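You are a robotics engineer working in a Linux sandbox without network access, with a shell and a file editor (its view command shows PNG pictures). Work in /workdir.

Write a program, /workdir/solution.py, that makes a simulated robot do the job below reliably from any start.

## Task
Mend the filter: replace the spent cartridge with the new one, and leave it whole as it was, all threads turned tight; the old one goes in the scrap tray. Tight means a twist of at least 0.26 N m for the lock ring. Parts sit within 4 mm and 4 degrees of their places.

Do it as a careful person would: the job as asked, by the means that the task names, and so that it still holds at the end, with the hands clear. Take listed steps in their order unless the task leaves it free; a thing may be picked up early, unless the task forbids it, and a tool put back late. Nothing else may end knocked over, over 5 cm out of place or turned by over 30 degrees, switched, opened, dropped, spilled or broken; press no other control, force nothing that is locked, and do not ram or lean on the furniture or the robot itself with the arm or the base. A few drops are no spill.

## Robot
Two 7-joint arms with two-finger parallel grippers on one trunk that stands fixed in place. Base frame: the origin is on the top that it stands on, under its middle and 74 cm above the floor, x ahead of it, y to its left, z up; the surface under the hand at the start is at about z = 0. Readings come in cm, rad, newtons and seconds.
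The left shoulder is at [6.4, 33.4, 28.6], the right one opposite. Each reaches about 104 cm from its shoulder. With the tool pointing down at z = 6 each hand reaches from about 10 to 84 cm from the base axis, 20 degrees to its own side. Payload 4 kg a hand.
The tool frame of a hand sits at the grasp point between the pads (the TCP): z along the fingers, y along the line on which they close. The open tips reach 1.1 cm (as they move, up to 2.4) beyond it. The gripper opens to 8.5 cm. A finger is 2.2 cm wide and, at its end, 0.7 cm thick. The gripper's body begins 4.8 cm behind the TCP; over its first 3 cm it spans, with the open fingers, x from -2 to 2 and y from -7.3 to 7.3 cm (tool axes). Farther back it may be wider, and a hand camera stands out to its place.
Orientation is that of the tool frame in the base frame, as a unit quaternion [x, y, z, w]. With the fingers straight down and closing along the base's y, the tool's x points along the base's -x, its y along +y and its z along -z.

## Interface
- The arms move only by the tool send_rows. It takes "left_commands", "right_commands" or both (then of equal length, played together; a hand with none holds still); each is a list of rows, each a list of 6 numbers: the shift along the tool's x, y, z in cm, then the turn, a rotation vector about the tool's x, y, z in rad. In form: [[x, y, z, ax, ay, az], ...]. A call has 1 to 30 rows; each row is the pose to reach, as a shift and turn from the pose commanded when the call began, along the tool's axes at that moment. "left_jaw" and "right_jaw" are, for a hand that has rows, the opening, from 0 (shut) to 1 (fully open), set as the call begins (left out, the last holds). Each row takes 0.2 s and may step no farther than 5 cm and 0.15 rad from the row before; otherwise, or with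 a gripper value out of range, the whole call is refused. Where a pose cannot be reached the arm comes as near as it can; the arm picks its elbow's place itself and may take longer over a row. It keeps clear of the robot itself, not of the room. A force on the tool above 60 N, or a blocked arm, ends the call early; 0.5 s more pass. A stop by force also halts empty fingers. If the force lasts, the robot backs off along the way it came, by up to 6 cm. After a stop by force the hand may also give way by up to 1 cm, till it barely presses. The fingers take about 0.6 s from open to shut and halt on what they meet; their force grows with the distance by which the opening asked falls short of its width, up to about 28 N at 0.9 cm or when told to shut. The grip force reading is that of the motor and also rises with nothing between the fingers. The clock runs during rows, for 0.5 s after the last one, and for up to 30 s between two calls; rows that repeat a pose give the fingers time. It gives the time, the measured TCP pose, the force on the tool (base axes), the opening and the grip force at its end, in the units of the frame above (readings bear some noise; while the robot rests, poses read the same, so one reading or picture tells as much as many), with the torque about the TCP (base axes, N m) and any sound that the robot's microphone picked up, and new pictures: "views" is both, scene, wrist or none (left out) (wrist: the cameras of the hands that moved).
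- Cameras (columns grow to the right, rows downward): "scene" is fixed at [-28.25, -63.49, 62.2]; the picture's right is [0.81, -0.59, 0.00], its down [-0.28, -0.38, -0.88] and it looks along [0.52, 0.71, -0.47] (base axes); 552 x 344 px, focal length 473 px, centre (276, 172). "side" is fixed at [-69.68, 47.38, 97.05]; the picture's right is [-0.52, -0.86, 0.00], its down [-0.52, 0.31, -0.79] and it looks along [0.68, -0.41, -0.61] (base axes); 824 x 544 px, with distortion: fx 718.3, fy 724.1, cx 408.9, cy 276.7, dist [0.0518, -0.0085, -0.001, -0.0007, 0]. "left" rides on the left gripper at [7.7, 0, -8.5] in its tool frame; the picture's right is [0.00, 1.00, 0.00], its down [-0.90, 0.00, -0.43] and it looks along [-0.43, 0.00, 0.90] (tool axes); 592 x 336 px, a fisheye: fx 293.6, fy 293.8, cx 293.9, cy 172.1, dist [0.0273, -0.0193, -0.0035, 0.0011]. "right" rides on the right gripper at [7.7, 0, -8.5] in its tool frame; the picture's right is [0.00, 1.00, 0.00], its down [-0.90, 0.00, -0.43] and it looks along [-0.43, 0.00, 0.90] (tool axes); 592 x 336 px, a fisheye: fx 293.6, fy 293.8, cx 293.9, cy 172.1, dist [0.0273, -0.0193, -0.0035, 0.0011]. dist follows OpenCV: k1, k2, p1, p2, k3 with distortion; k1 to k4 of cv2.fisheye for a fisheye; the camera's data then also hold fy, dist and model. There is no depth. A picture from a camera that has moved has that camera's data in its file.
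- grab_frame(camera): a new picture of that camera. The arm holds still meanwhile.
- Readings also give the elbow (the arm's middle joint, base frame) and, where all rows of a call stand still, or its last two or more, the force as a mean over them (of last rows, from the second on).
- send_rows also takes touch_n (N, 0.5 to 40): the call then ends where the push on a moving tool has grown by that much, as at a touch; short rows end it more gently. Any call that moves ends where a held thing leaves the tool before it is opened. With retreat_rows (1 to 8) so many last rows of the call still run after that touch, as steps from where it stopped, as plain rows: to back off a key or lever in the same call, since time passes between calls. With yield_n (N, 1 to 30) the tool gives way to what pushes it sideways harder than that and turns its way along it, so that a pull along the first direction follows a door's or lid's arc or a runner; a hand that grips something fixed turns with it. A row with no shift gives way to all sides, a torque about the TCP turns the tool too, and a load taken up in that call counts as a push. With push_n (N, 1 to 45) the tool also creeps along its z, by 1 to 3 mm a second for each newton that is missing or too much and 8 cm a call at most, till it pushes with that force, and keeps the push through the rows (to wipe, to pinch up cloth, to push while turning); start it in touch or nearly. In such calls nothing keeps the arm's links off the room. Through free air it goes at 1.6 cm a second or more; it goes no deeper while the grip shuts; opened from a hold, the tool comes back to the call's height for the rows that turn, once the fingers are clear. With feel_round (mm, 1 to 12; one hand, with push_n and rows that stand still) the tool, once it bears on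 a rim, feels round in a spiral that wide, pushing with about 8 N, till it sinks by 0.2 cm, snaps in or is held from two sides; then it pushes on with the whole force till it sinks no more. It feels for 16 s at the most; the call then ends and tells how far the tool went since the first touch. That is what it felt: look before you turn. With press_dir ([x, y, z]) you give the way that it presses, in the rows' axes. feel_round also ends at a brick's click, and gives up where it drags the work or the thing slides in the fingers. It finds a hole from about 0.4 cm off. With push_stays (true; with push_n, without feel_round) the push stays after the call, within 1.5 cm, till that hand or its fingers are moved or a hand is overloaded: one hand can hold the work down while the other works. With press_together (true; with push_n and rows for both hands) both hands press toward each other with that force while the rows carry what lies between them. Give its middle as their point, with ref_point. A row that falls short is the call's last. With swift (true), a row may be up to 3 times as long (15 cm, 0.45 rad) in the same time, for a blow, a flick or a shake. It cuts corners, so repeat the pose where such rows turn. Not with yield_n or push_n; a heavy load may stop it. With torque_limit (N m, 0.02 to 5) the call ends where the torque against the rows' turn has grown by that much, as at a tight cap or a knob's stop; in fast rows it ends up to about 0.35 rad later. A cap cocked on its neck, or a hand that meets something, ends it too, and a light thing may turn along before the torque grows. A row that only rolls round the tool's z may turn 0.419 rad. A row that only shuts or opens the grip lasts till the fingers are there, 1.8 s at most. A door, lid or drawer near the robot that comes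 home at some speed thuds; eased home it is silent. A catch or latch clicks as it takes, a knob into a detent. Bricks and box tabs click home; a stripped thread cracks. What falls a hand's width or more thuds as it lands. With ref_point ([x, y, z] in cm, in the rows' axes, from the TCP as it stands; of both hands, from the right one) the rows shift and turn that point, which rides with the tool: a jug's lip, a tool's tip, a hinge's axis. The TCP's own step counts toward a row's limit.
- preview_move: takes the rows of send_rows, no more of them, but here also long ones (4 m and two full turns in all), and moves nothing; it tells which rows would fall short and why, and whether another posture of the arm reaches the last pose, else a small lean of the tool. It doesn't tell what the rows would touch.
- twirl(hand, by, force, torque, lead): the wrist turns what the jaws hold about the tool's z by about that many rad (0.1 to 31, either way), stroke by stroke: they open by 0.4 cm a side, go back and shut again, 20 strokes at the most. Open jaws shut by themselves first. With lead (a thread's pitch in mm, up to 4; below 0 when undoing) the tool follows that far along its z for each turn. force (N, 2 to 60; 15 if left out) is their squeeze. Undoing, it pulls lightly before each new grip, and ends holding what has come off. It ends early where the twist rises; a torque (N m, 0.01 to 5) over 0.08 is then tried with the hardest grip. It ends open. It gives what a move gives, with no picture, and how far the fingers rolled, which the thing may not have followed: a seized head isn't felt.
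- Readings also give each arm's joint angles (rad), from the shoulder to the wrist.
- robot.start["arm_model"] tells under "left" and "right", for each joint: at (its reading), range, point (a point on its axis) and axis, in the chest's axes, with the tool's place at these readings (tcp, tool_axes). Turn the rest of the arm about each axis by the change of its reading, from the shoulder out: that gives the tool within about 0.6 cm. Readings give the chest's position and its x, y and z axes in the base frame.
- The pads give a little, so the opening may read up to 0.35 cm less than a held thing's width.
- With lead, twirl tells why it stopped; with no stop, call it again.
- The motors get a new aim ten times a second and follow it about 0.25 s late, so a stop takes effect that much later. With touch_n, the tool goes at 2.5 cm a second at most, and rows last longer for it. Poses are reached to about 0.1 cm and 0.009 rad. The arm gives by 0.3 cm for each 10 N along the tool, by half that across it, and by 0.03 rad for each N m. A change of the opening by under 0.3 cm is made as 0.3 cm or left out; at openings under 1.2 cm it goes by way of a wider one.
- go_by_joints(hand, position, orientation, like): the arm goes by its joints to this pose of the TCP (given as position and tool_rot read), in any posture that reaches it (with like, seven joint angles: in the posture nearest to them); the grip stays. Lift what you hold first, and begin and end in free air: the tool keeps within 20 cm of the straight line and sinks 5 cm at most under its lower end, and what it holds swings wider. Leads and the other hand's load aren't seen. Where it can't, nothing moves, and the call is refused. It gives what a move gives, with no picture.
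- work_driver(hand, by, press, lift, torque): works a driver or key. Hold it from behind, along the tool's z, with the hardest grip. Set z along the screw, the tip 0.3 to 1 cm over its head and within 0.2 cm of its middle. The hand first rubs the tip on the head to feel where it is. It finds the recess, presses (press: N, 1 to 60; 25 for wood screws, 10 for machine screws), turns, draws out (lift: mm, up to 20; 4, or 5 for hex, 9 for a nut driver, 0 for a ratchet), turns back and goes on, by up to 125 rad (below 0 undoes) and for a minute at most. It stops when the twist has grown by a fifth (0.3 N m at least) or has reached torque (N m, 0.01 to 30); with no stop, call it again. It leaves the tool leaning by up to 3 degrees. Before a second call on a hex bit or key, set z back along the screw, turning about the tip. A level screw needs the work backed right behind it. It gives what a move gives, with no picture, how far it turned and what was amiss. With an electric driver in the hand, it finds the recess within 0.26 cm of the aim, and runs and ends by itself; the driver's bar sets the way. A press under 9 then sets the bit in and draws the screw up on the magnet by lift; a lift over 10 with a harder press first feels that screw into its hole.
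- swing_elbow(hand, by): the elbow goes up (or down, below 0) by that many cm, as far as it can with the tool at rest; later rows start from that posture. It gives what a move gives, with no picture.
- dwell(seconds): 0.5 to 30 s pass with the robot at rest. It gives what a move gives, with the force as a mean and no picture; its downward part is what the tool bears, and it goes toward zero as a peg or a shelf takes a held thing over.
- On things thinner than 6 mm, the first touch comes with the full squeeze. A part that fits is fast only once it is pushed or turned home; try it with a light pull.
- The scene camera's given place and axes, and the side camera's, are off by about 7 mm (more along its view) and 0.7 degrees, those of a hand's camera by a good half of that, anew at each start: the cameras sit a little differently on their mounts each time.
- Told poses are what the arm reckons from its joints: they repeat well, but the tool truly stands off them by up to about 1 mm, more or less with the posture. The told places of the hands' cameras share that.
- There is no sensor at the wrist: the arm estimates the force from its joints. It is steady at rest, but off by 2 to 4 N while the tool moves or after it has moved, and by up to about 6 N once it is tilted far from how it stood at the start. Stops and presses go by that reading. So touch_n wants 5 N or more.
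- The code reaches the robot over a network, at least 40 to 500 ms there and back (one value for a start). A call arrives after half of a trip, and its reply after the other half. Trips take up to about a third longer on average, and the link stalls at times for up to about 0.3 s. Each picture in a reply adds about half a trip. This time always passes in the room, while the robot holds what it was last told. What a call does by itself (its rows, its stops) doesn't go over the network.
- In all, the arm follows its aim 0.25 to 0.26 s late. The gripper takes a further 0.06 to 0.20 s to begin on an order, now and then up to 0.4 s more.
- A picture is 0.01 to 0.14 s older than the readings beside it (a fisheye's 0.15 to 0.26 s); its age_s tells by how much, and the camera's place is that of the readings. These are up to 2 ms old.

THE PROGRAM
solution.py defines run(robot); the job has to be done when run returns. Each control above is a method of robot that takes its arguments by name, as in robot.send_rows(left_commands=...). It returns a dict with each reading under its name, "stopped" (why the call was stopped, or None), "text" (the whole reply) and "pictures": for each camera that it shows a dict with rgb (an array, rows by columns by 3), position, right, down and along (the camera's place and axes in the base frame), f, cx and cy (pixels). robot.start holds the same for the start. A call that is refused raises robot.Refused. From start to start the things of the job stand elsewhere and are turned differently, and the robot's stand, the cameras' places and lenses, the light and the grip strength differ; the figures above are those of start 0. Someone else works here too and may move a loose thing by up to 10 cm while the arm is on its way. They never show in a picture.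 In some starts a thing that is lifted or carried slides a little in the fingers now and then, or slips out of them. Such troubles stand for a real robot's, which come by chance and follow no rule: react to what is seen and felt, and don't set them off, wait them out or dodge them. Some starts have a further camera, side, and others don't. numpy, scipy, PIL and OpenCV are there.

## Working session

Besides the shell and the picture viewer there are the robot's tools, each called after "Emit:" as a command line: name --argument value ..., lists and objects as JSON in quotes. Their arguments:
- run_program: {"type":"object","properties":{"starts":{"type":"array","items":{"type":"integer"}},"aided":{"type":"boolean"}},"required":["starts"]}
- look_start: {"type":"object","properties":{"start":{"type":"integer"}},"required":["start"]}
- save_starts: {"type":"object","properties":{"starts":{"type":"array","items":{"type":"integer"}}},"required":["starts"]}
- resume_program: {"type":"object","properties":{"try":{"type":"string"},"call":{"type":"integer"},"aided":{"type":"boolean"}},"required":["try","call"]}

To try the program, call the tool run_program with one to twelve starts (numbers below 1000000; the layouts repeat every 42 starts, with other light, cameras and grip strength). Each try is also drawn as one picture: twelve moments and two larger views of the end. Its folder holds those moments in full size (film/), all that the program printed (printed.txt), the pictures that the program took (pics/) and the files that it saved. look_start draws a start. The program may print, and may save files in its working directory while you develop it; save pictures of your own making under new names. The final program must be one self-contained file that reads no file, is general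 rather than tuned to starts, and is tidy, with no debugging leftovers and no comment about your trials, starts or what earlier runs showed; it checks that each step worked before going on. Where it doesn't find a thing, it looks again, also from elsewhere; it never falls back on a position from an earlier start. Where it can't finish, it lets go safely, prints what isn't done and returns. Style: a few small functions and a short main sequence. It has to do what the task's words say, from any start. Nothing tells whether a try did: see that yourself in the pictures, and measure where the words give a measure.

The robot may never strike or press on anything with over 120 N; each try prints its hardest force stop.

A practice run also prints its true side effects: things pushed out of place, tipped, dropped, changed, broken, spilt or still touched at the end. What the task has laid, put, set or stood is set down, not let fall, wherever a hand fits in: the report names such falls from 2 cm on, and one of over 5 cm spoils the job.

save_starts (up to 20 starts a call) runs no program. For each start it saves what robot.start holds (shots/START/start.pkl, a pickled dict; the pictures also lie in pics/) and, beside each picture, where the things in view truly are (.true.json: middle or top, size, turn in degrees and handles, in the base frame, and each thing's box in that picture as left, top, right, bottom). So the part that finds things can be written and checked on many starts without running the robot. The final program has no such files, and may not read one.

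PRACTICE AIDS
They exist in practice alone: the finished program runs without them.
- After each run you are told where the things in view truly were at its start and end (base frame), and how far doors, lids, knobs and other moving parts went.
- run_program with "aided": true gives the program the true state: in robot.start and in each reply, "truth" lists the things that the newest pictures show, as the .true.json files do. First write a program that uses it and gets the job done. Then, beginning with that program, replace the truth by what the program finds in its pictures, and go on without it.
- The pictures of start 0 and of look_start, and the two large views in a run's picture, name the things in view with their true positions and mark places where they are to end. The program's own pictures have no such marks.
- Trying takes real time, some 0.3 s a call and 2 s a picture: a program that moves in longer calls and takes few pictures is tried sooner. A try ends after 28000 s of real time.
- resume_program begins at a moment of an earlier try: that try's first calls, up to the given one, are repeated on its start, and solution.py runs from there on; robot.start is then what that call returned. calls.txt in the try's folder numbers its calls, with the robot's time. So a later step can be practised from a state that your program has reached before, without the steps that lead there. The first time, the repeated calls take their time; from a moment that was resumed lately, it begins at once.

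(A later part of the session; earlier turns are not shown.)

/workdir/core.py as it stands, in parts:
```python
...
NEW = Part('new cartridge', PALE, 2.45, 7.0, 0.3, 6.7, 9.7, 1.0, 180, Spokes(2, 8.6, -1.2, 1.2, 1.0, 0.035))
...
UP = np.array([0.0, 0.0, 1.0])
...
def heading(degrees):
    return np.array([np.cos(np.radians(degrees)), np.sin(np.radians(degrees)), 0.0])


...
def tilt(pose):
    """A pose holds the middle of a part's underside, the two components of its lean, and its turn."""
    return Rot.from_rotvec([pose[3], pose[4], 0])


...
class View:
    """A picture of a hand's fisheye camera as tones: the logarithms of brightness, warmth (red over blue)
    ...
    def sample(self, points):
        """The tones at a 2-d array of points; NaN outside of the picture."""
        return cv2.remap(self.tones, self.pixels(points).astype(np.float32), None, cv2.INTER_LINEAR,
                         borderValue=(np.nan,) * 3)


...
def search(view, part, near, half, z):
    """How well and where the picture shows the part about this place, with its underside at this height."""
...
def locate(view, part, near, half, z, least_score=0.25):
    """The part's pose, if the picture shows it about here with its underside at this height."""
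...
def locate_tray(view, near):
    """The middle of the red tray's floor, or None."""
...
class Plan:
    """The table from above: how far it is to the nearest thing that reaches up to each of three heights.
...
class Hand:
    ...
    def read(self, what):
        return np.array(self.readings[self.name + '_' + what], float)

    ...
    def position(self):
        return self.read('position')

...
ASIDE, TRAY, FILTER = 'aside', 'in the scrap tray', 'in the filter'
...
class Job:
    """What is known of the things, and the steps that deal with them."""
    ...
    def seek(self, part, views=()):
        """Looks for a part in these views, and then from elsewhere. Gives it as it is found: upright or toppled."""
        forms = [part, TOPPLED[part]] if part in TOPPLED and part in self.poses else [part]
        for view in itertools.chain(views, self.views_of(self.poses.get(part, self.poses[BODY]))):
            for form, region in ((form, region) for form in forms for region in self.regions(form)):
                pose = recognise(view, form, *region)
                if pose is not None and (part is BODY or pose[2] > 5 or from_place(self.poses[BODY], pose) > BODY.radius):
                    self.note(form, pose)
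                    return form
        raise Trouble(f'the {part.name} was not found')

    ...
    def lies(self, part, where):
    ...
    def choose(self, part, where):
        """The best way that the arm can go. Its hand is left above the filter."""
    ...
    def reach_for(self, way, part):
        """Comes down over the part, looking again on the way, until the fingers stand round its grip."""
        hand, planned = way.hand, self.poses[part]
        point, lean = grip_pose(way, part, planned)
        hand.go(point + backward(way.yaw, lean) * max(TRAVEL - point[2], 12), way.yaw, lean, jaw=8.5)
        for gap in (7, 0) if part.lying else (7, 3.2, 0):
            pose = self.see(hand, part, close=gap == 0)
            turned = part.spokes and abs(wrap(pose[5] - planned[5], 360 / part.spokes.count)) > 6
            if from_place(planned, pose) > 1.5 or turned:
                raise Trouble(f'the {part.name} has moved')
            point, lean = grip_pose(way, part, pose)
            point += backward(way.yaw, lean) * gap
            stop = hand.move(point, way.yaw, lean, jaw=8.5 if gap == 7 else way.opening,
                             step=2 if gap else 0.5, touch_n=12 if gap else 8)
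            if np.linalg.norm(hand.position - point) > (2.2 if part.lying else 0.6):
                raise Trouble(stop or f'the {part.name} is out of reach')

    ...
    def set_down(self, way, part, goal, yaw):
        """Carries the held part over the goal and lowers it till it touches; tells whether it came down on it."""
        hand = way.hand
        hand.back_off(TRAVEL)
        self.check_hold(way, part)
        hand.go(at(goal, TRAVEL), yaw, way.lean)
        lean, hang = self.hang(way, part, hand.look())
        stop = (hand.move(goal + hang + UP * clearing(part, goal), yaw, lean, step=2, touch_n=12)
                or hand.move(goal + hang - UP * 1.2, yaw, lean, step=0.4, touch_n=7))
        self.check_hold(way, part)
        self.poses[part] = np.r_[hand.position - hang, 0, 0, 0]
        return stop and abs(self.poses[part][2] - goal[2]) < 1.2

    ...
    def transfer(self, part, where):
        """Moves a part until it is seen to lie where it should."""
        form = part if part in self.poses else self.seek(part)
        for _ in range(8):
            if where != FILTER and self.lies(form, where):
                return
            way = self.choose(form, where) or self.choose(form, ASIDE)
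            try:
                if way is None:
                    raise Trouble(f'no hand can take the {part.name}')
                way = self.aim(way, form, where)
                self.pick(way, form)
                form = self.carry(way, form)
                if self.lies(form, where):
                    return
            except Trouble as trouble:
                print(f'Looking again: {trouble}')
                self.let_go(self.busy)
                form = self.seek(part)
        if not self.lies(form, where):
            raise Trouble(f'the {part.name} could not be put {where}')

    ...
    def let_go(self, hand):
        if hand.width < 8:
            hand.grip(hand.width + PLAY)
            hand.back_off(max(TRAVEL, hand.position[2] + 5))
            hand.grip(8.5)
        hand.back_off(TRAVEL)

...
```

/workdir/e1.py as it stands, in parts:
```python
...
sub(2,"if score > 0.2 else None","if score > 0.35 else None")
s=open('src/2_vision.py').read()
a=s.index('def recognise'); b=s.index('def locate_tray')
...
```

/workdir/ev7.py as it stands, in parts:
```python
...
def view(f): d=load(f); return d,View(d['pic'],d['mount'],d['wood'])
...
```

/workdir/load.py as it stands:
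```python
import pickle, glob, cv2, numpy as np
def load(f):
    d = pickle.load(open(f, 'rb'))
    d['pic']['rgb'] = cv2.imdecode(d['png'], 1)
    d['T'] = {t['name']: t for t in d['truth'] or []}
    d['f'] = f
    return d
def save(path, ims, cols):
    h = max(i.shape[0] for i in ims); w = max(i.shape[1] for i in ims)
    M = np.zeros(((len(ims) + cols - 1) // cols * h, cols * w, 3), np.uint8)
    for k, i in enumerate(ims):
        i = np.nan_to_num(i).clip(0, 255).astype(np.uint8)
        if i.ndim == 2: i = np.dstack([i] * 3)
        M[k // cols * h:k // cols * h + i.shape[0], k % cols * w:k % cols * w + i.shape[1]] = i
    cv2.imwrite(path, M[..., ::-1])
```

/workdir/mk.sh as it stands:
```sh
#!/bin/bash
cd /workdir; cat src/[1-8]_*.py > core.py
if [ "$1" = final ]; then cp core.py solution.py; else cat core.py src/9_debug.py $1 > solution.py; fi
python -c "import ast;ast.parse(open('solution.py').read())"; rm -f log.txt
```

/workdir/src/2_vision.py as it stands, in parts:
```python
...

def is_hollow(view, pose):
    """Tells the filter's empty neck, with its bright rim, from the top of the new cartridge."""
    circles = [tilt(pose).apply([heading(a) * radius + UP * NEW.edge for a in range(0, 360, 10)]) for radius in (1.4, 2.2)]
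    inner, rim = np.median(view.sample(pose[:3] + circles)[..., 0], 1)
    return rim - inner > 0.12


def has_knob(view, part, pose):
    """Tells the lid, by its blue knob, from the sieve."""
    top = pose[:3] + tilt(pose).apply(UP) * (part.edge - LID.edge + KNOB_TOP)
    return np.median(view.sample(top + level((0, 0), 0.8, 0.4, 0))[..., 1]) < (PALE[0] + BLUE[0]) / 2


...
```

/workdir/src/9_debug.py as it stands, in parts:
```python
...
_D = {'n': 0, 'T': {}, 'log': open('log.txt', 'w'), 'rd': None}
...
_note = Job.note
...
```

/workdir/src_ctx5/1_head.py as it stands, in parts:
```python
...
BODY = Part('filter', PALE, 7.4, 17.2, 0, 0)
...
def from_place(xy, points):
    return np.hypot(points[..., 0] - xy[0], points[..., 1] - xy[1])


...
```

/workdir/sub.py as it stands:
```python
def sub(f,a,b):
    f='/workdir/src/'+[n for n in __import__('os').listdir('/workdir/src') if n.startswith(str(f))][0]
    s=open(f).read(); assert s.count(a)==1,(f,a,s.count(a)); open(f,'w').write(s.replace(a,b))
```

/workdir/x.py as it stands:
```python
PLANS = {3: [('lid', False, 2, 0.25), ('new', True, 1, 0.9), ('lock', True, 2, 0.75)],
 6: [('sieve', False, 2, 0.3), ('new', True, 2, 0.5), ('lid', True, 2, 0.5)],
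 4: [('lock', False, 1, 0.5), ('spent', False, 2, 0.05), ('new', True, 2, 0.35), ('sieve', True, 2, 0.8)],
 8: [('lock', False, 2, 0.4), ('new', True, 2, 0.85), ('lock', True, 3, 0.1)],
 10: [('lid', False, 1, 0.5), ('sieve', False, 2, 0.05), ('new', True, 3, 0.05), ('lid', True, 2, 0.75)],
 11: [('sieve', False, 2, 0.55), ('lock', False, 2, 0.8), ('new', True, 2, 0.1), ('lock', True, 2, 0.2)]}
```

View /workdir/m.png

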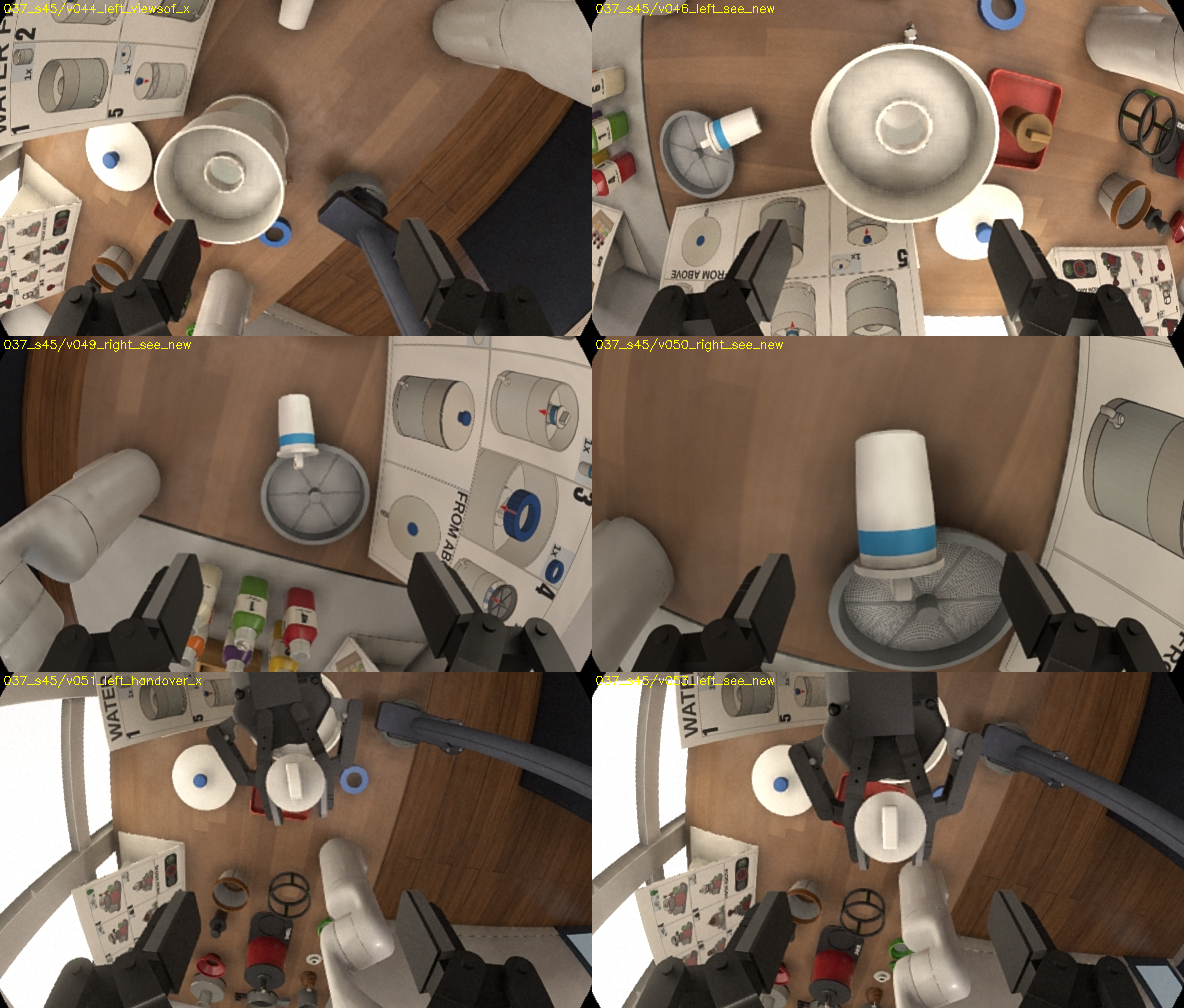

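```bash
cd /workdir && cat data.py; cat > neck.py <<'E'
import sys; from load import *; from core import *
import core
from multiprocessing import Pool
def feats(view,pose):
    rs=np.arange(0.8,2.46,0.1)
    P=np.array([tilt(pose).apply([heading(a)*r+UP*NEW.edge for a in range(0,360,10)]) for r in rs])
    L=view.sample(pose[:3]+P)[...,0]
    return L
def one(f):
    d=load(f); T=d['T']
    if 'water filter' not in T or d['wood'] is None: return []
    v=View(d['pic'],d['mount'],d['wood']); out=[]
    b=np.array(T['water filter']['centre'])+heading(T['water filter']['yaw']+90)*1.5
    if v.eye[2]<24: return []
    inf=lambda n: n in T and np.hypot(*(np.array(T[n]['centre'])-b)[:2])<8
    items=[]
    seen_all=all(n in T for n in ('filter lid','grit sieve','lock ring','spent cartridge'))
    if not any(map(inf,('filter lid','grit sieve','lock ring','spent cartridge','new cartridge'))) and 'scrap top' in T and 'spent cartridge' in T:
        items+=[('neck',b,6,z) for z in (6.7,8.2)]
    if 'new cartridge' in T and T['new cartridge']['tilt']<5:
        c=np.array(T['new cartridge']['centre'])
        if abs(c[2]-11)<.2 and not any(map(inf,('filter lid','grit sieve','lock ring'))): items.append(('in',b,3,6.7))
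        if abs(c[2]-4.3)<.1 and np.hypot(*(c-v.eye)[:2])<24 and hash(f)%3==0: items.append(('table',c,3,0))
    for kind,near,half,z in items:
        sc,g=search(v,NEW,near,half,z)
        if sc<0.45: continue
        core.is_hollow=lambda *a:False
        pose=locate(v,NEW,near,half,z,0.45)
        if pose is None: continue
        out.append((kind,f,sc,pose,feats(v,pose),np.linalg.norm(v.eye-pose[:3]-UP*7)))
    return out
if __name__=='__main__':
    fs=sorted(glob.glob('runs/03[0-9]*/v*.pkl'))
    fs=[f for f in fs if 'calib' not in f and 'setdown' not in f]
    print(len(fs))
    with Pool(8) as p: R=sum(p.map(one,fs,20),[])
    pickle.dump(R,open('neck.pk','wb'))
    import collections; print(collections.Counter(r[0] for r in R))
E
nproc; time OMP_NUM_THREADS=1 python neck.py 2>&1 | tail -5
```

```text
from ev import *
def views(pattern='*', old=True):
    """all saved pictures with a calibrated View"""
    for run in (RUNS if old else [])+sorted(r for r in glob.glob('runs/0[2-9]*') if r>='runs/027' and os.path.exists(r+'/log.txt')):
        files=sorted(glob.glob(run+'/v*.pkl'))
        if run in RUNS: C={h:v[:2] for h,v in calib(run).items()}
        else:
            C={}
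            for f in files[:14]:
                d=pickle.load(open(f,'rb')); C[d['hand']]=(d['mount'],d['wood'])
            for f in files[12:30]:
                d=pickle.load(open(f,'rb')); C[d['hand']]=(d['mount'],d['wood'])
        for f in sorted(glob.glob(f'{run}/v{pattern}.pkl')):
            d=load(f)
            if d['T']: yield f,d,View(d['pic'],*C[d['hand']])
2
1716
Counter({'table': 94, 'in': 73})
real	0m27.972s
user	0m51.397s
sys	0m3.017s
```

```bash
cd /workdir && python - <<'E'
s=open('neck.py').read()
s=s.replace(" and 'scrap top' in T and 'spent cartridge' in T:",":")
open('neck.py','w').write(s)
E
OMP_NUM_THREADS=1 python neck.py 2>&1 | tail -2; cat > neck2.py <<'E'
from load import *
R=pickle.load(open('neck.pk','rb')); rs=np.arange(0.8,2.46,0.1)
def F(L):
    a=np.median(L[14])-np.median(L[6])
    # roughness of the ring zone along the radius
    b=np.median(np.ptp(L[9:15],axis=0))
    c=np.median(np.abs(L[10:15]-np.median(L[6:15])).max(0))
    d=np.percentile(L[8:14],75)-np.percentile(L[8:14],25)
    return a,b,c,d
np.set_printoptions(precision=3,suppress=True,linewidth=200)
for k in ('neck','in','table'):
    X=np.array([F(r[4]) for r in R if r[0]==k]); print(k,len(X)); print(np.nanpercentile(X,[0,5,50,95,100],axis=0).T)
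print([(r[1][5:25],round(r[2],2),r[3][2].round(1),r[3][5],np.round(F(r[4]),2)) for r in R if r[0]=='neck' and np.isfinite(r[3][5]) and F(r[4])[0]<.15])
E
python neck2.py
```

```text
1716
Counter({'neck': 269, 'table': 84, 'in': 73})
neck 269
[[-0.223 -0.03   0.207  0.456  0.554]
 [ 0.046  0.103  0.228  0.407  0.488]
 [ 0.064  0.123  0.211  0.336  0.423]
 [ 0.073  0.111  0.188  0.349  0.406]]
in 73
[[0.007 0.027 0.083 0.184 0.222]
 [0.003 0.015 0.039 0.076 0.081]
 [0.002 0.019 0.052 0.107 0.162]
 [0.013 0.03  0.077 0.201 0.359]]
table 84
[[-0.024  0.003  0.065  0.122  0.14 ]
 [ 0.008  0.018  0.041  0.068  0.075]
 [ 0.005  0.018  0.048  0.076  0.098]
 [ 0.006  0.02   0.06   0.158  0.176]]
[('030_start7/v043_left', np.float64(0.53), np.float64(6.7), np.float64(94.0), array([-0.21,  0.16,  0.24,  0.37], dtype=float32)), ('030_start7/v043_left', np.float64(0.55), np.float64(8.2), np.float64(95.0), array([-0.09,  0.26,  0.25,  0.37], dtype=float32)), ('032_start14/v037_rig', np.float64(0.55), np.float64(8.2), np.float64(137.0), array([0.03, 0.23, 0.31, 0.35], dtype=float32)), ('032_start4/v039_left', np.float64(0.47), np.float64(8.2), np.float64(155.0), array([0.13, 0.35, 0.29, 0.37], dtype=float32)), ('032_start6/v037_righ', np.float64(0.57), np.float64(7.2), np.float64(154.0), array([0.02, 0.27, 0.27, 0.25], dtype=float32)), ('032_start7/v037_righ', np.float64(0.55), np.float64(8.2), np.float64(146.0), array([-0.05,  0.22,  0.28,  0.31], dtype=float32)), ('035_start1/v041_righ', np.float64(0.53), np.float64(6.7), np.float64(12.0), array([0.02, 0.2 , 0.24, 0.33], dtype=float32)), ('035_start1/v041_righ', np.float64(0.48), np.float64(8.2), np.float64(4.0), array([-0.03,  0.3 ,  0.24,  0.32], dtype=float32)), ('035_start1/v046_righ', np.float64(0.49), np.float64(8.2), np.float64(179.0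), array([0.04, 0.32, 0.27, 0.33], dtype=float32)), ('035_start1/v051_righ', np.float64(0.48), np.float64(8.2), np.float64(179.0), array([0.01, 0.29, 0.23, 0.28], dtype=float32)), ('035_start1/v057_righ', np.float64(0.53), np.float64(8.2), np.float64(4.0), array([-0.03,  0.33,  0.22,  0.29], dtype=float32)), ('035_start1/v062_righ', np.float64(0.5), np.float64(8.2), np.float64(178.0), array([-0.01,  0.31,  0.24,  0.31], dtype=float32)), ('035_start1/v067_righ', np.float64(0.51), np.float64(8.2), np.float64(178.0), array([-0.03,  0.27,  0.24,  0.28], dtype=float32)), ('035_start1/v073_righ', np.float64(0.58), np.float64(6.7), np.float64(10.0), array([0.02, 0.21, 0.23, 0.32], dtype=float32)), ('035_start1/v073_righ', np.float64(0.51), np.float64(8.2), np.float64(4.0), array([-0.  ,  0.3 ,  0.25,  0.31], dtype=float32)), ('035_start3/v065_left', np.float64(0.5), np.float64(6.7), np.float64(107.0), array([-0.22,  0.14,  0.16,  0.33], dtype=float32)), ('035_start4/v065_righ', np.float64(0.56), np.float64(8.2), np.float64(107.0), array([-0.09,  0.24,  0.25,  0.39], dtype=float32)), ('035_start6/v051_righ', np.float64(0.57), np.float64(4.8), np.float64(116.0), array([-0.17,  0.09,  0.21,  0.35], dtype=float32)), ('035_start6/v051_righ', np.float64(0.45), np.float64(7.1), np.float64(132.0), array([-0.09,  0.25,  0.26,  0.41], dtype=float32)), ('035_start6/v055_left', np.float64(0.55), np.float64(6.6), np.float64(177.0), array([0.14, 0.13, 0.19, 0.16], dtype=float32)), ('035_start6/v057_righ', np.float64(0.53), np.float64(8.2), np.float64(87.0), array([0.04, 0.23, 0.2 , 0.3 ], dtype=float32)), ('035_start6/v059_left', np.float64(0.62), np.float64(6.7), np.float64(178.0), array([0.14, 0.16, 0.17, 0.15], dtype=float32)), ('036_start8/v048_righ', np.float64(0.5), np.float64(6.7), np.float64(145.0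), array([0.04, 0.28, 0.23, 0.22], dtype=float32)), ('036_start8/v048_righ', np.float64(0.47), np.float64(7.1), np.float64(152.0), array([0.05, 0.37, 0.25, 0.19], dtype=float32)), ('037_start45/v044_lef', np.float64(0.46), np.float64(6.7), np.float64(9.0), array([0.13, 0.23, 0.2 , 0.26], dtype=float32)), ('037_start45/v044_lef', np.float64(0.48), np.float64(8.2), np.float64(8.0), array([-0.19,  0.22,  0.29,  0.4 ], dtype=float32)), ('037_start49/v039_rig', np.float64(0.47), np.float64(8.2), np.float64(146.0), array([0.  , 0.23, 0.26, 0.31], dtype=float32)), ('037_start49/v040_lef', np.float64(0.47), np.float64(7.4), np.float64(6.0), array([0.06, 0.14, 0.15, 0.11], dtype=float32)), ('037_start50/v040_rig', np.float64(0.47), np.float64(6.7), np.float64(144.0), array([0.12, 0.42, 0.3 , 0.27], dtype=float32)), ('037_start50/v045_lef', np.float64(0.55), np.float64(6.5), np.float64(23.0), array([0.13, 0.17, 0.21, 0.18], dtype=float32)), ('037_start77/v039_rig', np.float64(0.51), np.float64(8.2), np.float64(165.0), array([0.07, 0.2 , 0.24, 0.21], dtype=float32))]
```

```bash
cd /workdir && cat >> neck2.py <<'E'
print('---')
for r in R:
    if r[0]=='neck' and F(r[4])[1]<.11: print(r[1][5:45],round(r[2],2),r[3].round(1),np.round(F(r[4]),2),round(r[5]))
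for lo,hi in ((9,15),(8,15),(7,15),(9,16),(6,15),(10,15)):
  for q in (50,65):
    G=lambda L:np.percentile(np.ptp(L[lo:hi],axis=0),q)
    n=np.array([G(r[4]) for r in R if r[0]=='neck' and np.isfinite(r[3][5])]); c=np.array([G(r[4]) for r in R if r[0]!='neck'])
    print(lo,hi,q,np.sort(n)[:5],np.sort(c)[-4:])
E
python neck2.py | sed -n '/^---/,$p'
```

```text
---
030_start7/v051_right_aim_loc.pkl 0.51 [16.5  3.   6.7  0.   0.   nan] [0.08 0.11 0.12 0.13] 32
030_start7/v051_right_aim_loc.pkl 0.5 [16.3  3.3  8.2  0.   0.   nan] [0.12 0.11 0.13 0.13] 31
032_start35/v038_left_aim_new.pkl 0.47 [15.2  2.4  5.2 -0.1  0.2  nan] [0.09 0.08 0.11 0.13] 33
035_start1/v040_right_viewsof_x.pkl 0.55 [17.6  2.5  4.6  0.1 -0.1  7. ] [0.18 0.08 0.16 0.19] 38
035_start1/v066_right_viewsof_x.pkl 0.57 [17.4  1.8  4.2  0.  -0.2  nan] [0.13 0.05 0.12 0.14] 39
035_start3/v065_left_see_new.pkl 0.51 [21.1  2.9  5.7 -0.   0.1  nan] [0.2  0.08 0.14 0.28] 32
035_start4/v038_right_viewsof_x.pkl 0.52 [16.6  2.   4.2  0.  -0.   nan] [0.14 0.1  0.12 0.07] 39
035_start6/v048_left_viewsof_x.pkl 0.51 [16.1  1.7  5.2 -0.2  0.1  nan] [0.   0.06 0.06 0.11] 33
035_start6/v048_left_viewsof_x.pkl 0.49 [16.1  1.7  5.2 -0.2  0.1  nan] [0.   0.06 0.06 0.11] 33
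035_start6/v049_right_aim_new.pkl 0.5 [16.4  3.2  6.7  0.   0.   nan] [0.13 0.11 0.14 0.18] 32
035_start6/v051_right_see_new.pkl 0.57 [ 16.9   3.3   4.8  -0.    0.  116. ] [-0.17  0.09  0.21  0.35] 17
035_start6/v052_right_viewsof_x.pkl 0.49 [17.5 -0.1  5.2 -0.3 -0.2 76. ] [0.19 0.05 0.17 0.27] 33
035_start6/v053_left_aim_new.pkl 0.63 [17.3  0.2  5.4 -0.3 -0.   nan] [0.07 0.09 0.15 0.22] 32
035_start6/v054_left_see_new.pkl 0.57 [16.7 -0.1  6.  -0.3  0.1  nan] [0.05 0.05 0.11 0.18] 26
036_start8/v049_left_aim_new.pkl 0.46 [15.1  1.8  5.4 -0.2  0.2  nan] [0.03 0.1  0.12 0.08] 33
037_start50/v041_left_aim_new.pkl 0.48 [15.2  2.2  5.1 -0.2  0.2  nan] [0.03 0.1  0.11 0.11] 32
037_start50/v041_left_aim_new.pkl 0.46 [15.1  2.2  5.2 -0.2  0.3  nan] [0.04 0.11 0.12 0.12] 32
037_start51/v041_left_aim_new.pkl 0.46 [16.4  4.4  6.3  0.2  0.1  nan] [0.18 0.1  0.17 0.16] 31
9 15 50 [0.054 0.083 0.094 0.121 0.124] [0.081 0.081   nan   nan]
9 15 65 [0.084 0.115 0.159 0.165 0.166] [0.097 0.099   nan   nan]
8 15 50 [0.064 0.103 0.11  0.133 0.135] [0.102 0.109   nan   nan]
8 15 65 [0.093 0.127 0.183 0.188 0.199] [0.118 0.124   nan   nan]
7 15 50 [0.066 0.115 0.136 0.146 0.15 ] [0.131 0.141   nan   nan]
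7 15 65 [0.106 0.141 0.195 0.211 0.213] [0.149 0.16    nan   nan]
9 16 50 [0.059 0.124 0.134 0.155 0.168] [0.116   nan   nan   nan]
9 16 65 [0.092 0.185 0.206 0.221 0.224] [0.142   nan   nan   nan]
6 15 50 [0.072 0.124 0.146 0.155 0.155] [0.166 0.17    nan   nan]
6 15 65 [0.111 0.161 0.201 0.219 0.23 ] [0.177 0.202   nan   nan]
10 15 50 [0.039 0.067 0.084 0.097 0.1  ] [0.066 0.07    nan   nan]
10 15 65 [0.07  0.102 0.121 0.136 0.14 ] [0.077 0.078   nan   nan]
```

```bash
cd /workdir && python - <<'E'
from sub import sub
s=open('src/2_vision.py').read()
a=s.index('def is_hollow'); b=s.index('def has_knob')
s=s[:a]+'''def is_hollow(view, pose):
    """Tells the filter's empty neck, which has an inner edge, from the smooth top of the new cartridge."""
    circles = [tilt(pose).apply([heading(a) * radius + UP * NEW.edge for a in range(0, 360, 10)])
               for radius in np.linspace(1.7, 2.2, 6)]
    unevenness = np.ptp(view.sample(pose[:3] + circles)[..., 0], axis=0)
    return abs(pose[2] - NEW.seat) < 4 and np.percentile(unevenness, 65) > 0.11


'''+s[b:]
open('src/2_vision.py','w').write(s)
sub(5,'''                if pose is not None and (part is BODY or pose[2] > 5 or from_place(self.poses[BODY], pose) > BODY.radius):
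''','''                if pose is not None and (pose[2] > form.seat - 0.6 or from_place(self.poses[BODY], pose) > BODY.radius):
''')
sub(5,'''            if from_place(planned, pose) > 1.5 or turned:
''','''            if from_place(planned, pose) > (2.5 if part.lying else 1.5) or turned:
''')
sub(5,"abs(self.poses[part][2] - goal[2]) < 1.2","abs(self.poses[part][2] - goal[2]) < (2.5 if part.lying else 1.2)")
sub(5,'''            way = self.choose(form, where) or self.choose(form, ASIDE)
''','''            may_lean = form.lying and where == FILTER and not self.lies(form, ASIDE)
            way = not may_lean and self.choose(form, where) or self.choose(form, ASIDE)
''')
E
grep -n "BODY" src/1_head.py; ./mk.sh; cat runs/037_start45/calls.txt | awk '$0 ~ /left the tool/ || NR<3' | cut -c1-200; grep -n "38[0-9]\.\|39[0-9]\." runs/037_start45/calls.txt | cut -c1-140
```

```text
40:BODY = Part('filter', PALE, 7.4, 17.2, 0, 0)
1 3.4 s go_by_joints
2 5.6 s go_by_joints
143:143 380.1 s send_rows
144:144 382.5 s send_rows
145:145 384.6 s send_rows
146:146 386.1 s send_rows
147:147 387.7 s send_rows
148:148 389.0 s send_rows
149:149 390.8 s send_rows
150:150 391.9 s send_rows
151:151 393.9 s go_by_joints
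152:152 393.9 s grab_frame
153:153 397.6 s go_by_joints
154:154 397.6 s preview_move
155:155 397.7 s grab_frame
```

```bash
cd /workdir && cat pl.py | head -40; cat > res2.py <<'E'
"""python res2.py RUN TIME STEP > x.py : a run() that takes up the job at step STEP with what was known at TIME"""
import sys,re,base64,zlib; from load import *; from core import *
run,upto,step=sys.argv[1],float(sys.argv[2]),int(sys.argv[3])
fs=sorted(glob.glob(f'runs/{run}/v*.pkl')); M={}; first={}
for f in fs:
    d=load(f); M[d['hand']]=(d['mount'].tolist(),d['wood'].tolist()); first.setdefault(d['hand'],d)
names={'lid':'LID','sie':'SIEVE','loc':'RING','new':'NEW','spe':'SPENT','fil':'BODY'}
notes=[]
for l in open(f'runs/{run}/log.txt'):
    m=re.match(r'\s*([\d.]+)\s+v\d+ (\w\w\w)\S* \[(.*?)\] tilt \d+ turn (\S+)',l)
    if m and float(m[1])<=upto: notes.append((names[m[2]],[float(x) for x in m[3].split()]+[0,0,float(m[4])]))
class H:
    def __init__(s,side): s.shoulder=np.array([6.4,33.4*side,28.6])
P={BODY:np.array(notes[1][1]),NEW:np.array(next(p for n,p in notes if n=='NEW'))}
views=[View(first[h]['pic'],np.array(M[h][0]),np.array(M[h][1],np.float32)) for h in ('right','left')]
free=Plan(views,[H(-1),H(1)],P).free.astype(np.float16)
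tray=locate_tray(views[1],P[BODY])
print('''
import base64, zlib
_run = run
def run(robot):
    robot.start.setdefault('arm_model', {k: {'point': [[0, 0, 0], [6.3, 33.4 * s, 0]]} for k, s in (('left', 1), ('right', -1))})
    if 'chest position' not in robot.start: robot.start.update(robot.dwell(seconds=0.5))
    done = [0]
    def survey(job):
        _D['rd'] = job.left.readings; M = %r
        for h in job.hands: h.mount, h.wood = np.array(M[h.name][0]), np.array(M[h.name][1], np.float32)
        for n, p in %r: _note(job, globals()[n], np.array(p))
        job.plan = Plan.__new__(Plan); job.plan.poses = job.poses; job.tray = np.array(%r)
        job.plan.free = np.frombuffer(zlib.decompress(base64.b64decode(%r)), np.float16).reshape(%r).astype(float)
        job.busy = min(job.hands, key=lambda h: abs(h.position[1]))
    Job.survey = survey
    tr, ti = Job.transfer, Job.tighten
    def transfer(job, part, where):
        done[0] += 1
        if done[0] == %d:
            if job.busy.width < 8: job.poses[part] = np.r_[job.busy.position[:2], np.zeros(4)]
            job.let_go(job.busy); form = job.seek(part); saved = job.poses.pop(part)
            sk = job.seek
            def once(p, *a):
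                job.seek = sk; job.poses[p] = saved; return form
            job.seek = once
        if done[0] >= %d: tr(job, part, where)
    def tighten(job):
        done[0] += 1
        if done[0] >= %d: ti(job)
    Job.transfer, Job.tighten = transfer, tighten
    _run(robot)
''' % (M,notes,tray.tolist(),base64.b64encode(zlib.compress(free.tobytes())),free.shape,step,step,step))
E
python res2.py 037_start45 386 5 > x.py && ./mk.sh x.py
```

```text
from data import *
class R: pass
def mkjob(run):
    r=R(); r.start={'chest position':[0,0,28.57],'arm_model':{k:{'point':[[0,0,0],[6.3,33.4*s,0]]} for k,s in (('left',1),('right',-1))}}
    job=Job(r); F=sorted(glob.glob(run+'/v*pkl')); M={}
    for f in F[:40]:
        d=pickle.load(open(f,'rb')); M[d['hand']]=(d['mount'],d['wood'])
    ov=[]
    for h in ('right','left'):
        d=load([f for f in F if h in f][0]); ov.append(View(d['pic'],*M[h]))
        if h=='right': T=d['T']
    job.note(LID,np.r_[T['filter lid']['centre'][:2],LID.seat,0,0,0]); job.find_tray(ov); job.seek(NEW,ov); job.plan=Plan(ov,job.hands,job.poses)
    return job
def show(job,part,where,n=3):
    t=time.time(); W=job.ways(part,where); t=time.time()-t
    for w in W[:n]: print('   ',part.name[:3],w.hand.name,'%.0f %.0f'%(w.yaw,w.end_yaw),w.lean[:2],w.width,w.goal,'room %.1f %.1f'%(job.plan.room(part,job.poses[part][None,:3],w.yaw,w.lean,w.opening)[0],job.plan.room(part,w.goal[None],w.end_yaw,w.lean,w.opening)[0]),len(W),'%.1fs'%t)
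    return W[0]
if __name__=='__main__':
  for run in sorted(glob.glob('runs/032*')):
    job=mkjob(run); print(run,job.poses[NEW]); b=job.poses[BODY]
    for part in (LID,SIEVE,RING):
        job.poses[part]=np.r_[b[:2],part.seat,0,0,0]; w=show(job,part,ASIDE,1); job.poses[part][:3]=w.goal
    job.turns[NEW]=90; show(job,NEW,FILTER,2)
    if run.endswith('6'):
        job.poses[NEW]=np.r_[15.5,-6.5,0,0,0,126]; show(job,NEW,FILTER,4)
        job.poses[NEW]=np.r_[15.5,-9,0,0,0,10]; show(job,TOPPLED[NEW],FILTER,4); show(job,TOPPLED[NEW],ASIDE,4)
```

Emit:
resume_program --try "037_start45" --call 146 --aided true

```text
start 45: the program ran to its end; ended at 869 s after 192 calls; force stops 0; side effects: none; picture: runs/038_start45/film.png
truly, at the start (base frame, cm): new cartridge middle [17.2, -18.8, 4.3], turned -69.0 degrees; grit sieve middle [21.5, 3.0, 16.6], turned -90.0 degrees; filter lid middle [21.5, 3.0, 18.9], turned -90.0 degrees; scrap top [21.5, 19.5, 0.4], turned -90.0 degrees; leaflet middle [47.1, -11.8, 13.3], turned -73.0 degrees; water filter middle [20.0, 3.0, 8.6], turned -90.0 degrees; scrap tray middle [21.5, 19.5, 1.3], turned -90.0 degrees; strainer basket middle [30.0, 44.5, 3.7], turned -90.0 degrees
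truly, at the end (base frame, cm): new cartridge middle [21.5, 2.9, 11.0], turned 89.0 degrees; grit sieve middle [21.5, 2.9, 16.6], turned -92.0 degrees; filter lid middle [21.5, 2.8, 18.9], turned -90.0 degrees; lock ring middle [21.5, 3.0, 13.3], turned 75.0 degrees; spent cartridge middle [21.3, 19.3, 4.7], turned -90.0 degrees; scrap top [21.5, 19.5, 0.4], turned -90.0 degrees; juice bottle middle [36.5, -46.5, 6.4], turned -90.0 degrees; juice bottle middle [28.5, -46.5, 6.4], turned -90.0 degrees; juice bottle middle [36.5, -55.0, 6.4], turned -90.0 degrees; juice bottle middle [28.5, -55.0, 6.4], turned -90.0 degrees; juice bottle middle [20.5, -46.5, 6.4], turned -90.0 degrees; pusher middle [33.0, 56.0, 4.5], turned -90.0 degrees; strainer basket middle [30.0, 44.5, 3.7], turned -90.0 degrees; leaflet middle [52.9, 57.0, 13.3], turned -90.0 degrees; juice bottle middle [20.5, -55.0, 6.4], turned -90.0 degrees
Looking again: the sieve is not where it was
The filter is mended.
```

```bash
cd /workdir && cut -c1-160 runs/038_start45/log.txt | head -70
```

```text
 396.0   v001 new-lying [ 27.61 -19.09   0.  ] tilt 0 turn 296 err [ 0.31  0.31 -1.1 ] tilt 67 yaw -78.0 BAD
 402.4 WAY new cartridge aside left yaw 116.0 116.0 pitch 0 w 4.15 goal [ 11. -11.   0.] room -1.7 previews 1
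 405.1   v002 new-lying [ 27.01 -18.49   0.  ] tilt 0 turn 288 err [-0.29  0.91 -1.1 ] tilt 67 yaw -78.0 BAD
 414.5   v003 new-lying [ 26.81 -18.09   0.  ] tilt 0 turn 288 err [-0.49  1.31 -1.1 ] tilt 67 yaw -78.0 BAD
 427.6   hang new fit [-0.22  0.01 -0.7 ] [-0.  -0.4] share 0.10 used [0. 0. 0.] true [ 0.6  -1.3   1.14] 67
 441.4   stop send_rows left [ 11.12 -10.91   2.29] w 4.08 stopped in row 10 (left hand): the force on the tool changed by as much as was asked; the  
 445.8   v005 new-lying [ 10.6 -11.2   0. ] tilt 0 turn 288 err [-0.1  0.2  0. ] tilt 85 yaw -45.0 
 469.7 WAY new cartridge in the filter right yaw -72.0 -61.0 pitch -0.2,0 w 4.15 goal [21.5   3.04 25.  ] room 0.7 previews 4
 469.7   v006 fil [21.44  2.85  0.  ] tilt 0 turn 0 err [-0.06 -0.15  0.  ] tilt 0 yaw -90.0 
 472.1   v007 new-lying [ 10.6 -11.6   0. ] tilt 0 turn 288 err [-0.1 -0.2  0. ] tilt 85 yaw -45.0 
 481.4   v008 new-lying [ 10.6 -11.8   0. ] tilt 0 turn 288 err [-0.1 -0.4  0. ] tilt 85 yaw -45.0 
 507.4   v009 new [19.96 10.2  31.68] tilt 0 turn 123 err [ 0.16 -0.2   0.28] tilt 5 yaw 125.0 
 509.5   v010 new [19.97 10.22 31.68] tilt 0 turn 124 err [ 0.17 -0.28  0.28] tilt 5 yaw 125.0 
 512.8   v011 new [19.98 10.19 31.68] tilt 0 turn 124 err [ 0.18 -0.31  0.28] tilt 5 yaw 125.0 
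 515.5   v012 new [19.98 10.18 31.68] tilt 0 turn 124 err [ 0.18 -0.32  0.28] tilt 5 yaw 125.0 
 532.2   hang new fit [ 0.07  0.15 -0.13] [ 1.  -0.4] share 0.64 used [0. 0. 0.] true [-0.04  0.31 -0.27] 5
 541.6   stop send_rows left [21.48  2.86 16.87] w 1.01 stopped in row 2 (left hand): the force on the tool changed by as much as was asked; the c 
 546.2   v014 new [21.58  3.    6.7 ] tilt 0 turn 89 err [0.08 0.1  0.  ] tilt 0 yaw 89.0 
 560.5 WAY lock ring in the filter right yaw -135 -135.0 pitch 0 w 5.9 goal [21.58  3.   12.85] room 2.9 previews 1
 560.5   v015 fil [21.38  2.86  0.  ] tilt 0 turn 0 err [-0.12 -0.14  0.  ] tilt 0 yaw -90.0 
 563.1   v016 loc [ 6.93 13.96  0.  ] tilt 0 turn 0 err [-0.07 -0.24  0.  ] tilt 0 yaw -90.0 
 572.8   v017 loc [ 6.97 13.99  0.  ] tilt 0 turn 0 err [-0.03 -0.21  0.  ] tilt 0 yaw -90.0 
 575.5   v018 loc [ 6.98 14.    0.  ] tilt 0 turn 0 err [-0.02 -0.2   0.  ] tilt 0 yaw -90.0 
 587.2   hang loc fit [-0.02 -0.09 -0.07] [-0.6  0.1] share 0.90 used [ 0.  0. -0.] true [ 0.04 -0.01 -0.09] 0
 595.9   stop send_rows right [21.48  2.91 15.07] w 5.97 stopped in row 10 (right hand): the force on the tool changed by as much as was asked; the 
 600.3   v020 loc [21.45  2.88 12.85] tilt 0 turn 0 err [-0.05 -0.12  0.05] tilt 0 yaw -90.0 
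 613.9   v021 loc [21.41  2.79 12.85] tilt 0 turn 0 err [-0.09 -0.21  0.05] tilt 0 yaw -90.0 
 618.3   v022 loc [21.43  2.82 12.85] tilt 0 turn 0 err [-0.07 -0.18  0.05] tilt 0 yaw -90.0 
 621.0   v023 loc [21.45  2.79 12.85] tilt 0 turn 0 err [-0.05 -0.21  0.05] tilt 0 yaw -90.0 
 669.2   stop twirl right [21.47  2.86 14.69] w 7.49 the twist at the wrist rose to the torque asked for 9.495
 683.9   v024 loc [21.41  2.78 12.4 ] tilt 0 turn 0 err [-0.09 -0.22  0.  ] tilt 0 yaw 84.0 
 688.5   v025 loc [21.43  2.79 12.4 ] tilt 0 turn 0 err [-0.07 -0.21  0.  ] tilt 0 yaw 84.0 
 691.1   v026 loc [21.46  2.81 12.4 ] tilt 0 turn 0 err [-0.04 -0.19  0.  ] tilt 0 yaw 84.0 
 708.4   stop send_rows left [26.77  9.07 19.55] w 0.0 stopped in row 6 (left hand): the force on the tool changed by as much as was asked; the c 
 719.9 TWISTS 0.52 [0.2  0.21 0.21 0.06 0.45 0.74 0.79 0.94]
 746.7 WAY sieve in the filter left yaw -15 -13.0 pitch 0 w 1.76 goal [21.46  2.81 15.6 ] room 4.0 previews 1
 746.7   v027 fil [21.64  3.03  0.  ] tilt 0 turn 0 err [0.14 0.03 0.  ] tilt 0 yaw -90.0 
 773.7   v030 sie [ 32.48 -27.38   0.  ] tilt 0 turn 22 err [-0.12 -0.08  0.  ] tilt 0 yaw -100.0 
 777.2 WAY sieve in the filter right yaw -105 -97.0 pitch 0 w 1.76 goal [21.64  3.03 15.6 ] room 2.0 previews 1
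 777.2   v031 fil [21.42  2.81  0.  ] tilt 0 turn 0 err [-0.08 -0.19  0.  ] tilt 0 yaw -90.0 
 780.7   v032 sie [ 32.52 -27.36   0.  ] tilt 0 turn 19 err [-0.08 -0.06  0.  ] tilt 0 yaw -100.0 
 789.8   v033 sie [ 32.49 -27.4    0.  ] tilt 0 turn 19 err [-0.11 -0.1   0.  ] tilt 0 yaw -100.0 
 792.5   v034 sie [ 32.49 -27.37   0.  ] tilt 0 turn 19 err [-0.11 -0.07  0.  ] tilt 0 yaw -100.0 
 804.7   hang sie fit [-0.02 -0.07  0.06] [ 0.  -0.1] share 0.64 used [0. 0. 0.] true [0.03 0.01 0.07] 0
 811.9   stop send_rows right [21.44  2.8  18.68] w 1.77 stopped in row 10 (right hand): the force on the tool changed by as much as was asked; the 
 816.7   v036 sie [21.43  2.73 15.6 ] tilt 0 turn 28 err [-0.07 -0.17 -0.  ] tilt 0 yaw -92.0 
 823.6 WAY lid in the filter right yaw -15 -15.0 pitch 0 w 2.95 goal [21.43  2.73 16.9 ] room 4.4 previews 1
 823.6   v037 sie [21.42  2.75 15.6 ] tilt 0 turn 28 err [-0.08 -0.15 -0.  ] tilt 0 yaw -92.0 
 826.9   v038 lid [39.09 18.97  0.  ] tilt 0 turn 0 err [-0.01 -0.13  0.  ] tilt 0 yaw -90.0 
 835.5   v039 lid [39.06 18.95  0.  ] tilt 0 turn 0 err [-0.04 -0.15  0.  ] tilt 0 yaw -90.0 
 838.3   v040 lid [39.05 18.96  0.  ] tilt 0 turn 0 err [-0.05 -0.14  0.  ] tilt 0 yaw -90.0 
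 851.4   hang lid fit [ 0.02 -0.09 -0.09] [-0.1  0. ] share 0.83 used [0. 0. 0.] true [ 0.08  0.09 -0.08] 0
 857.3   stop send_rows right [21.45  2.78 21.32] w 2.96 stopped in row 10 (right hand): the force on the tool changed by as much as was asked; the 
 861.7   v042 lid [21.46  2.68 16.9 ] tilt 0 turn 0 err [-0.04 -0.12  0.  ] tilt 0 yaw -90.0 
```

```bash
cd /workdir && ./mk.sh
```

```text
(no output)
```

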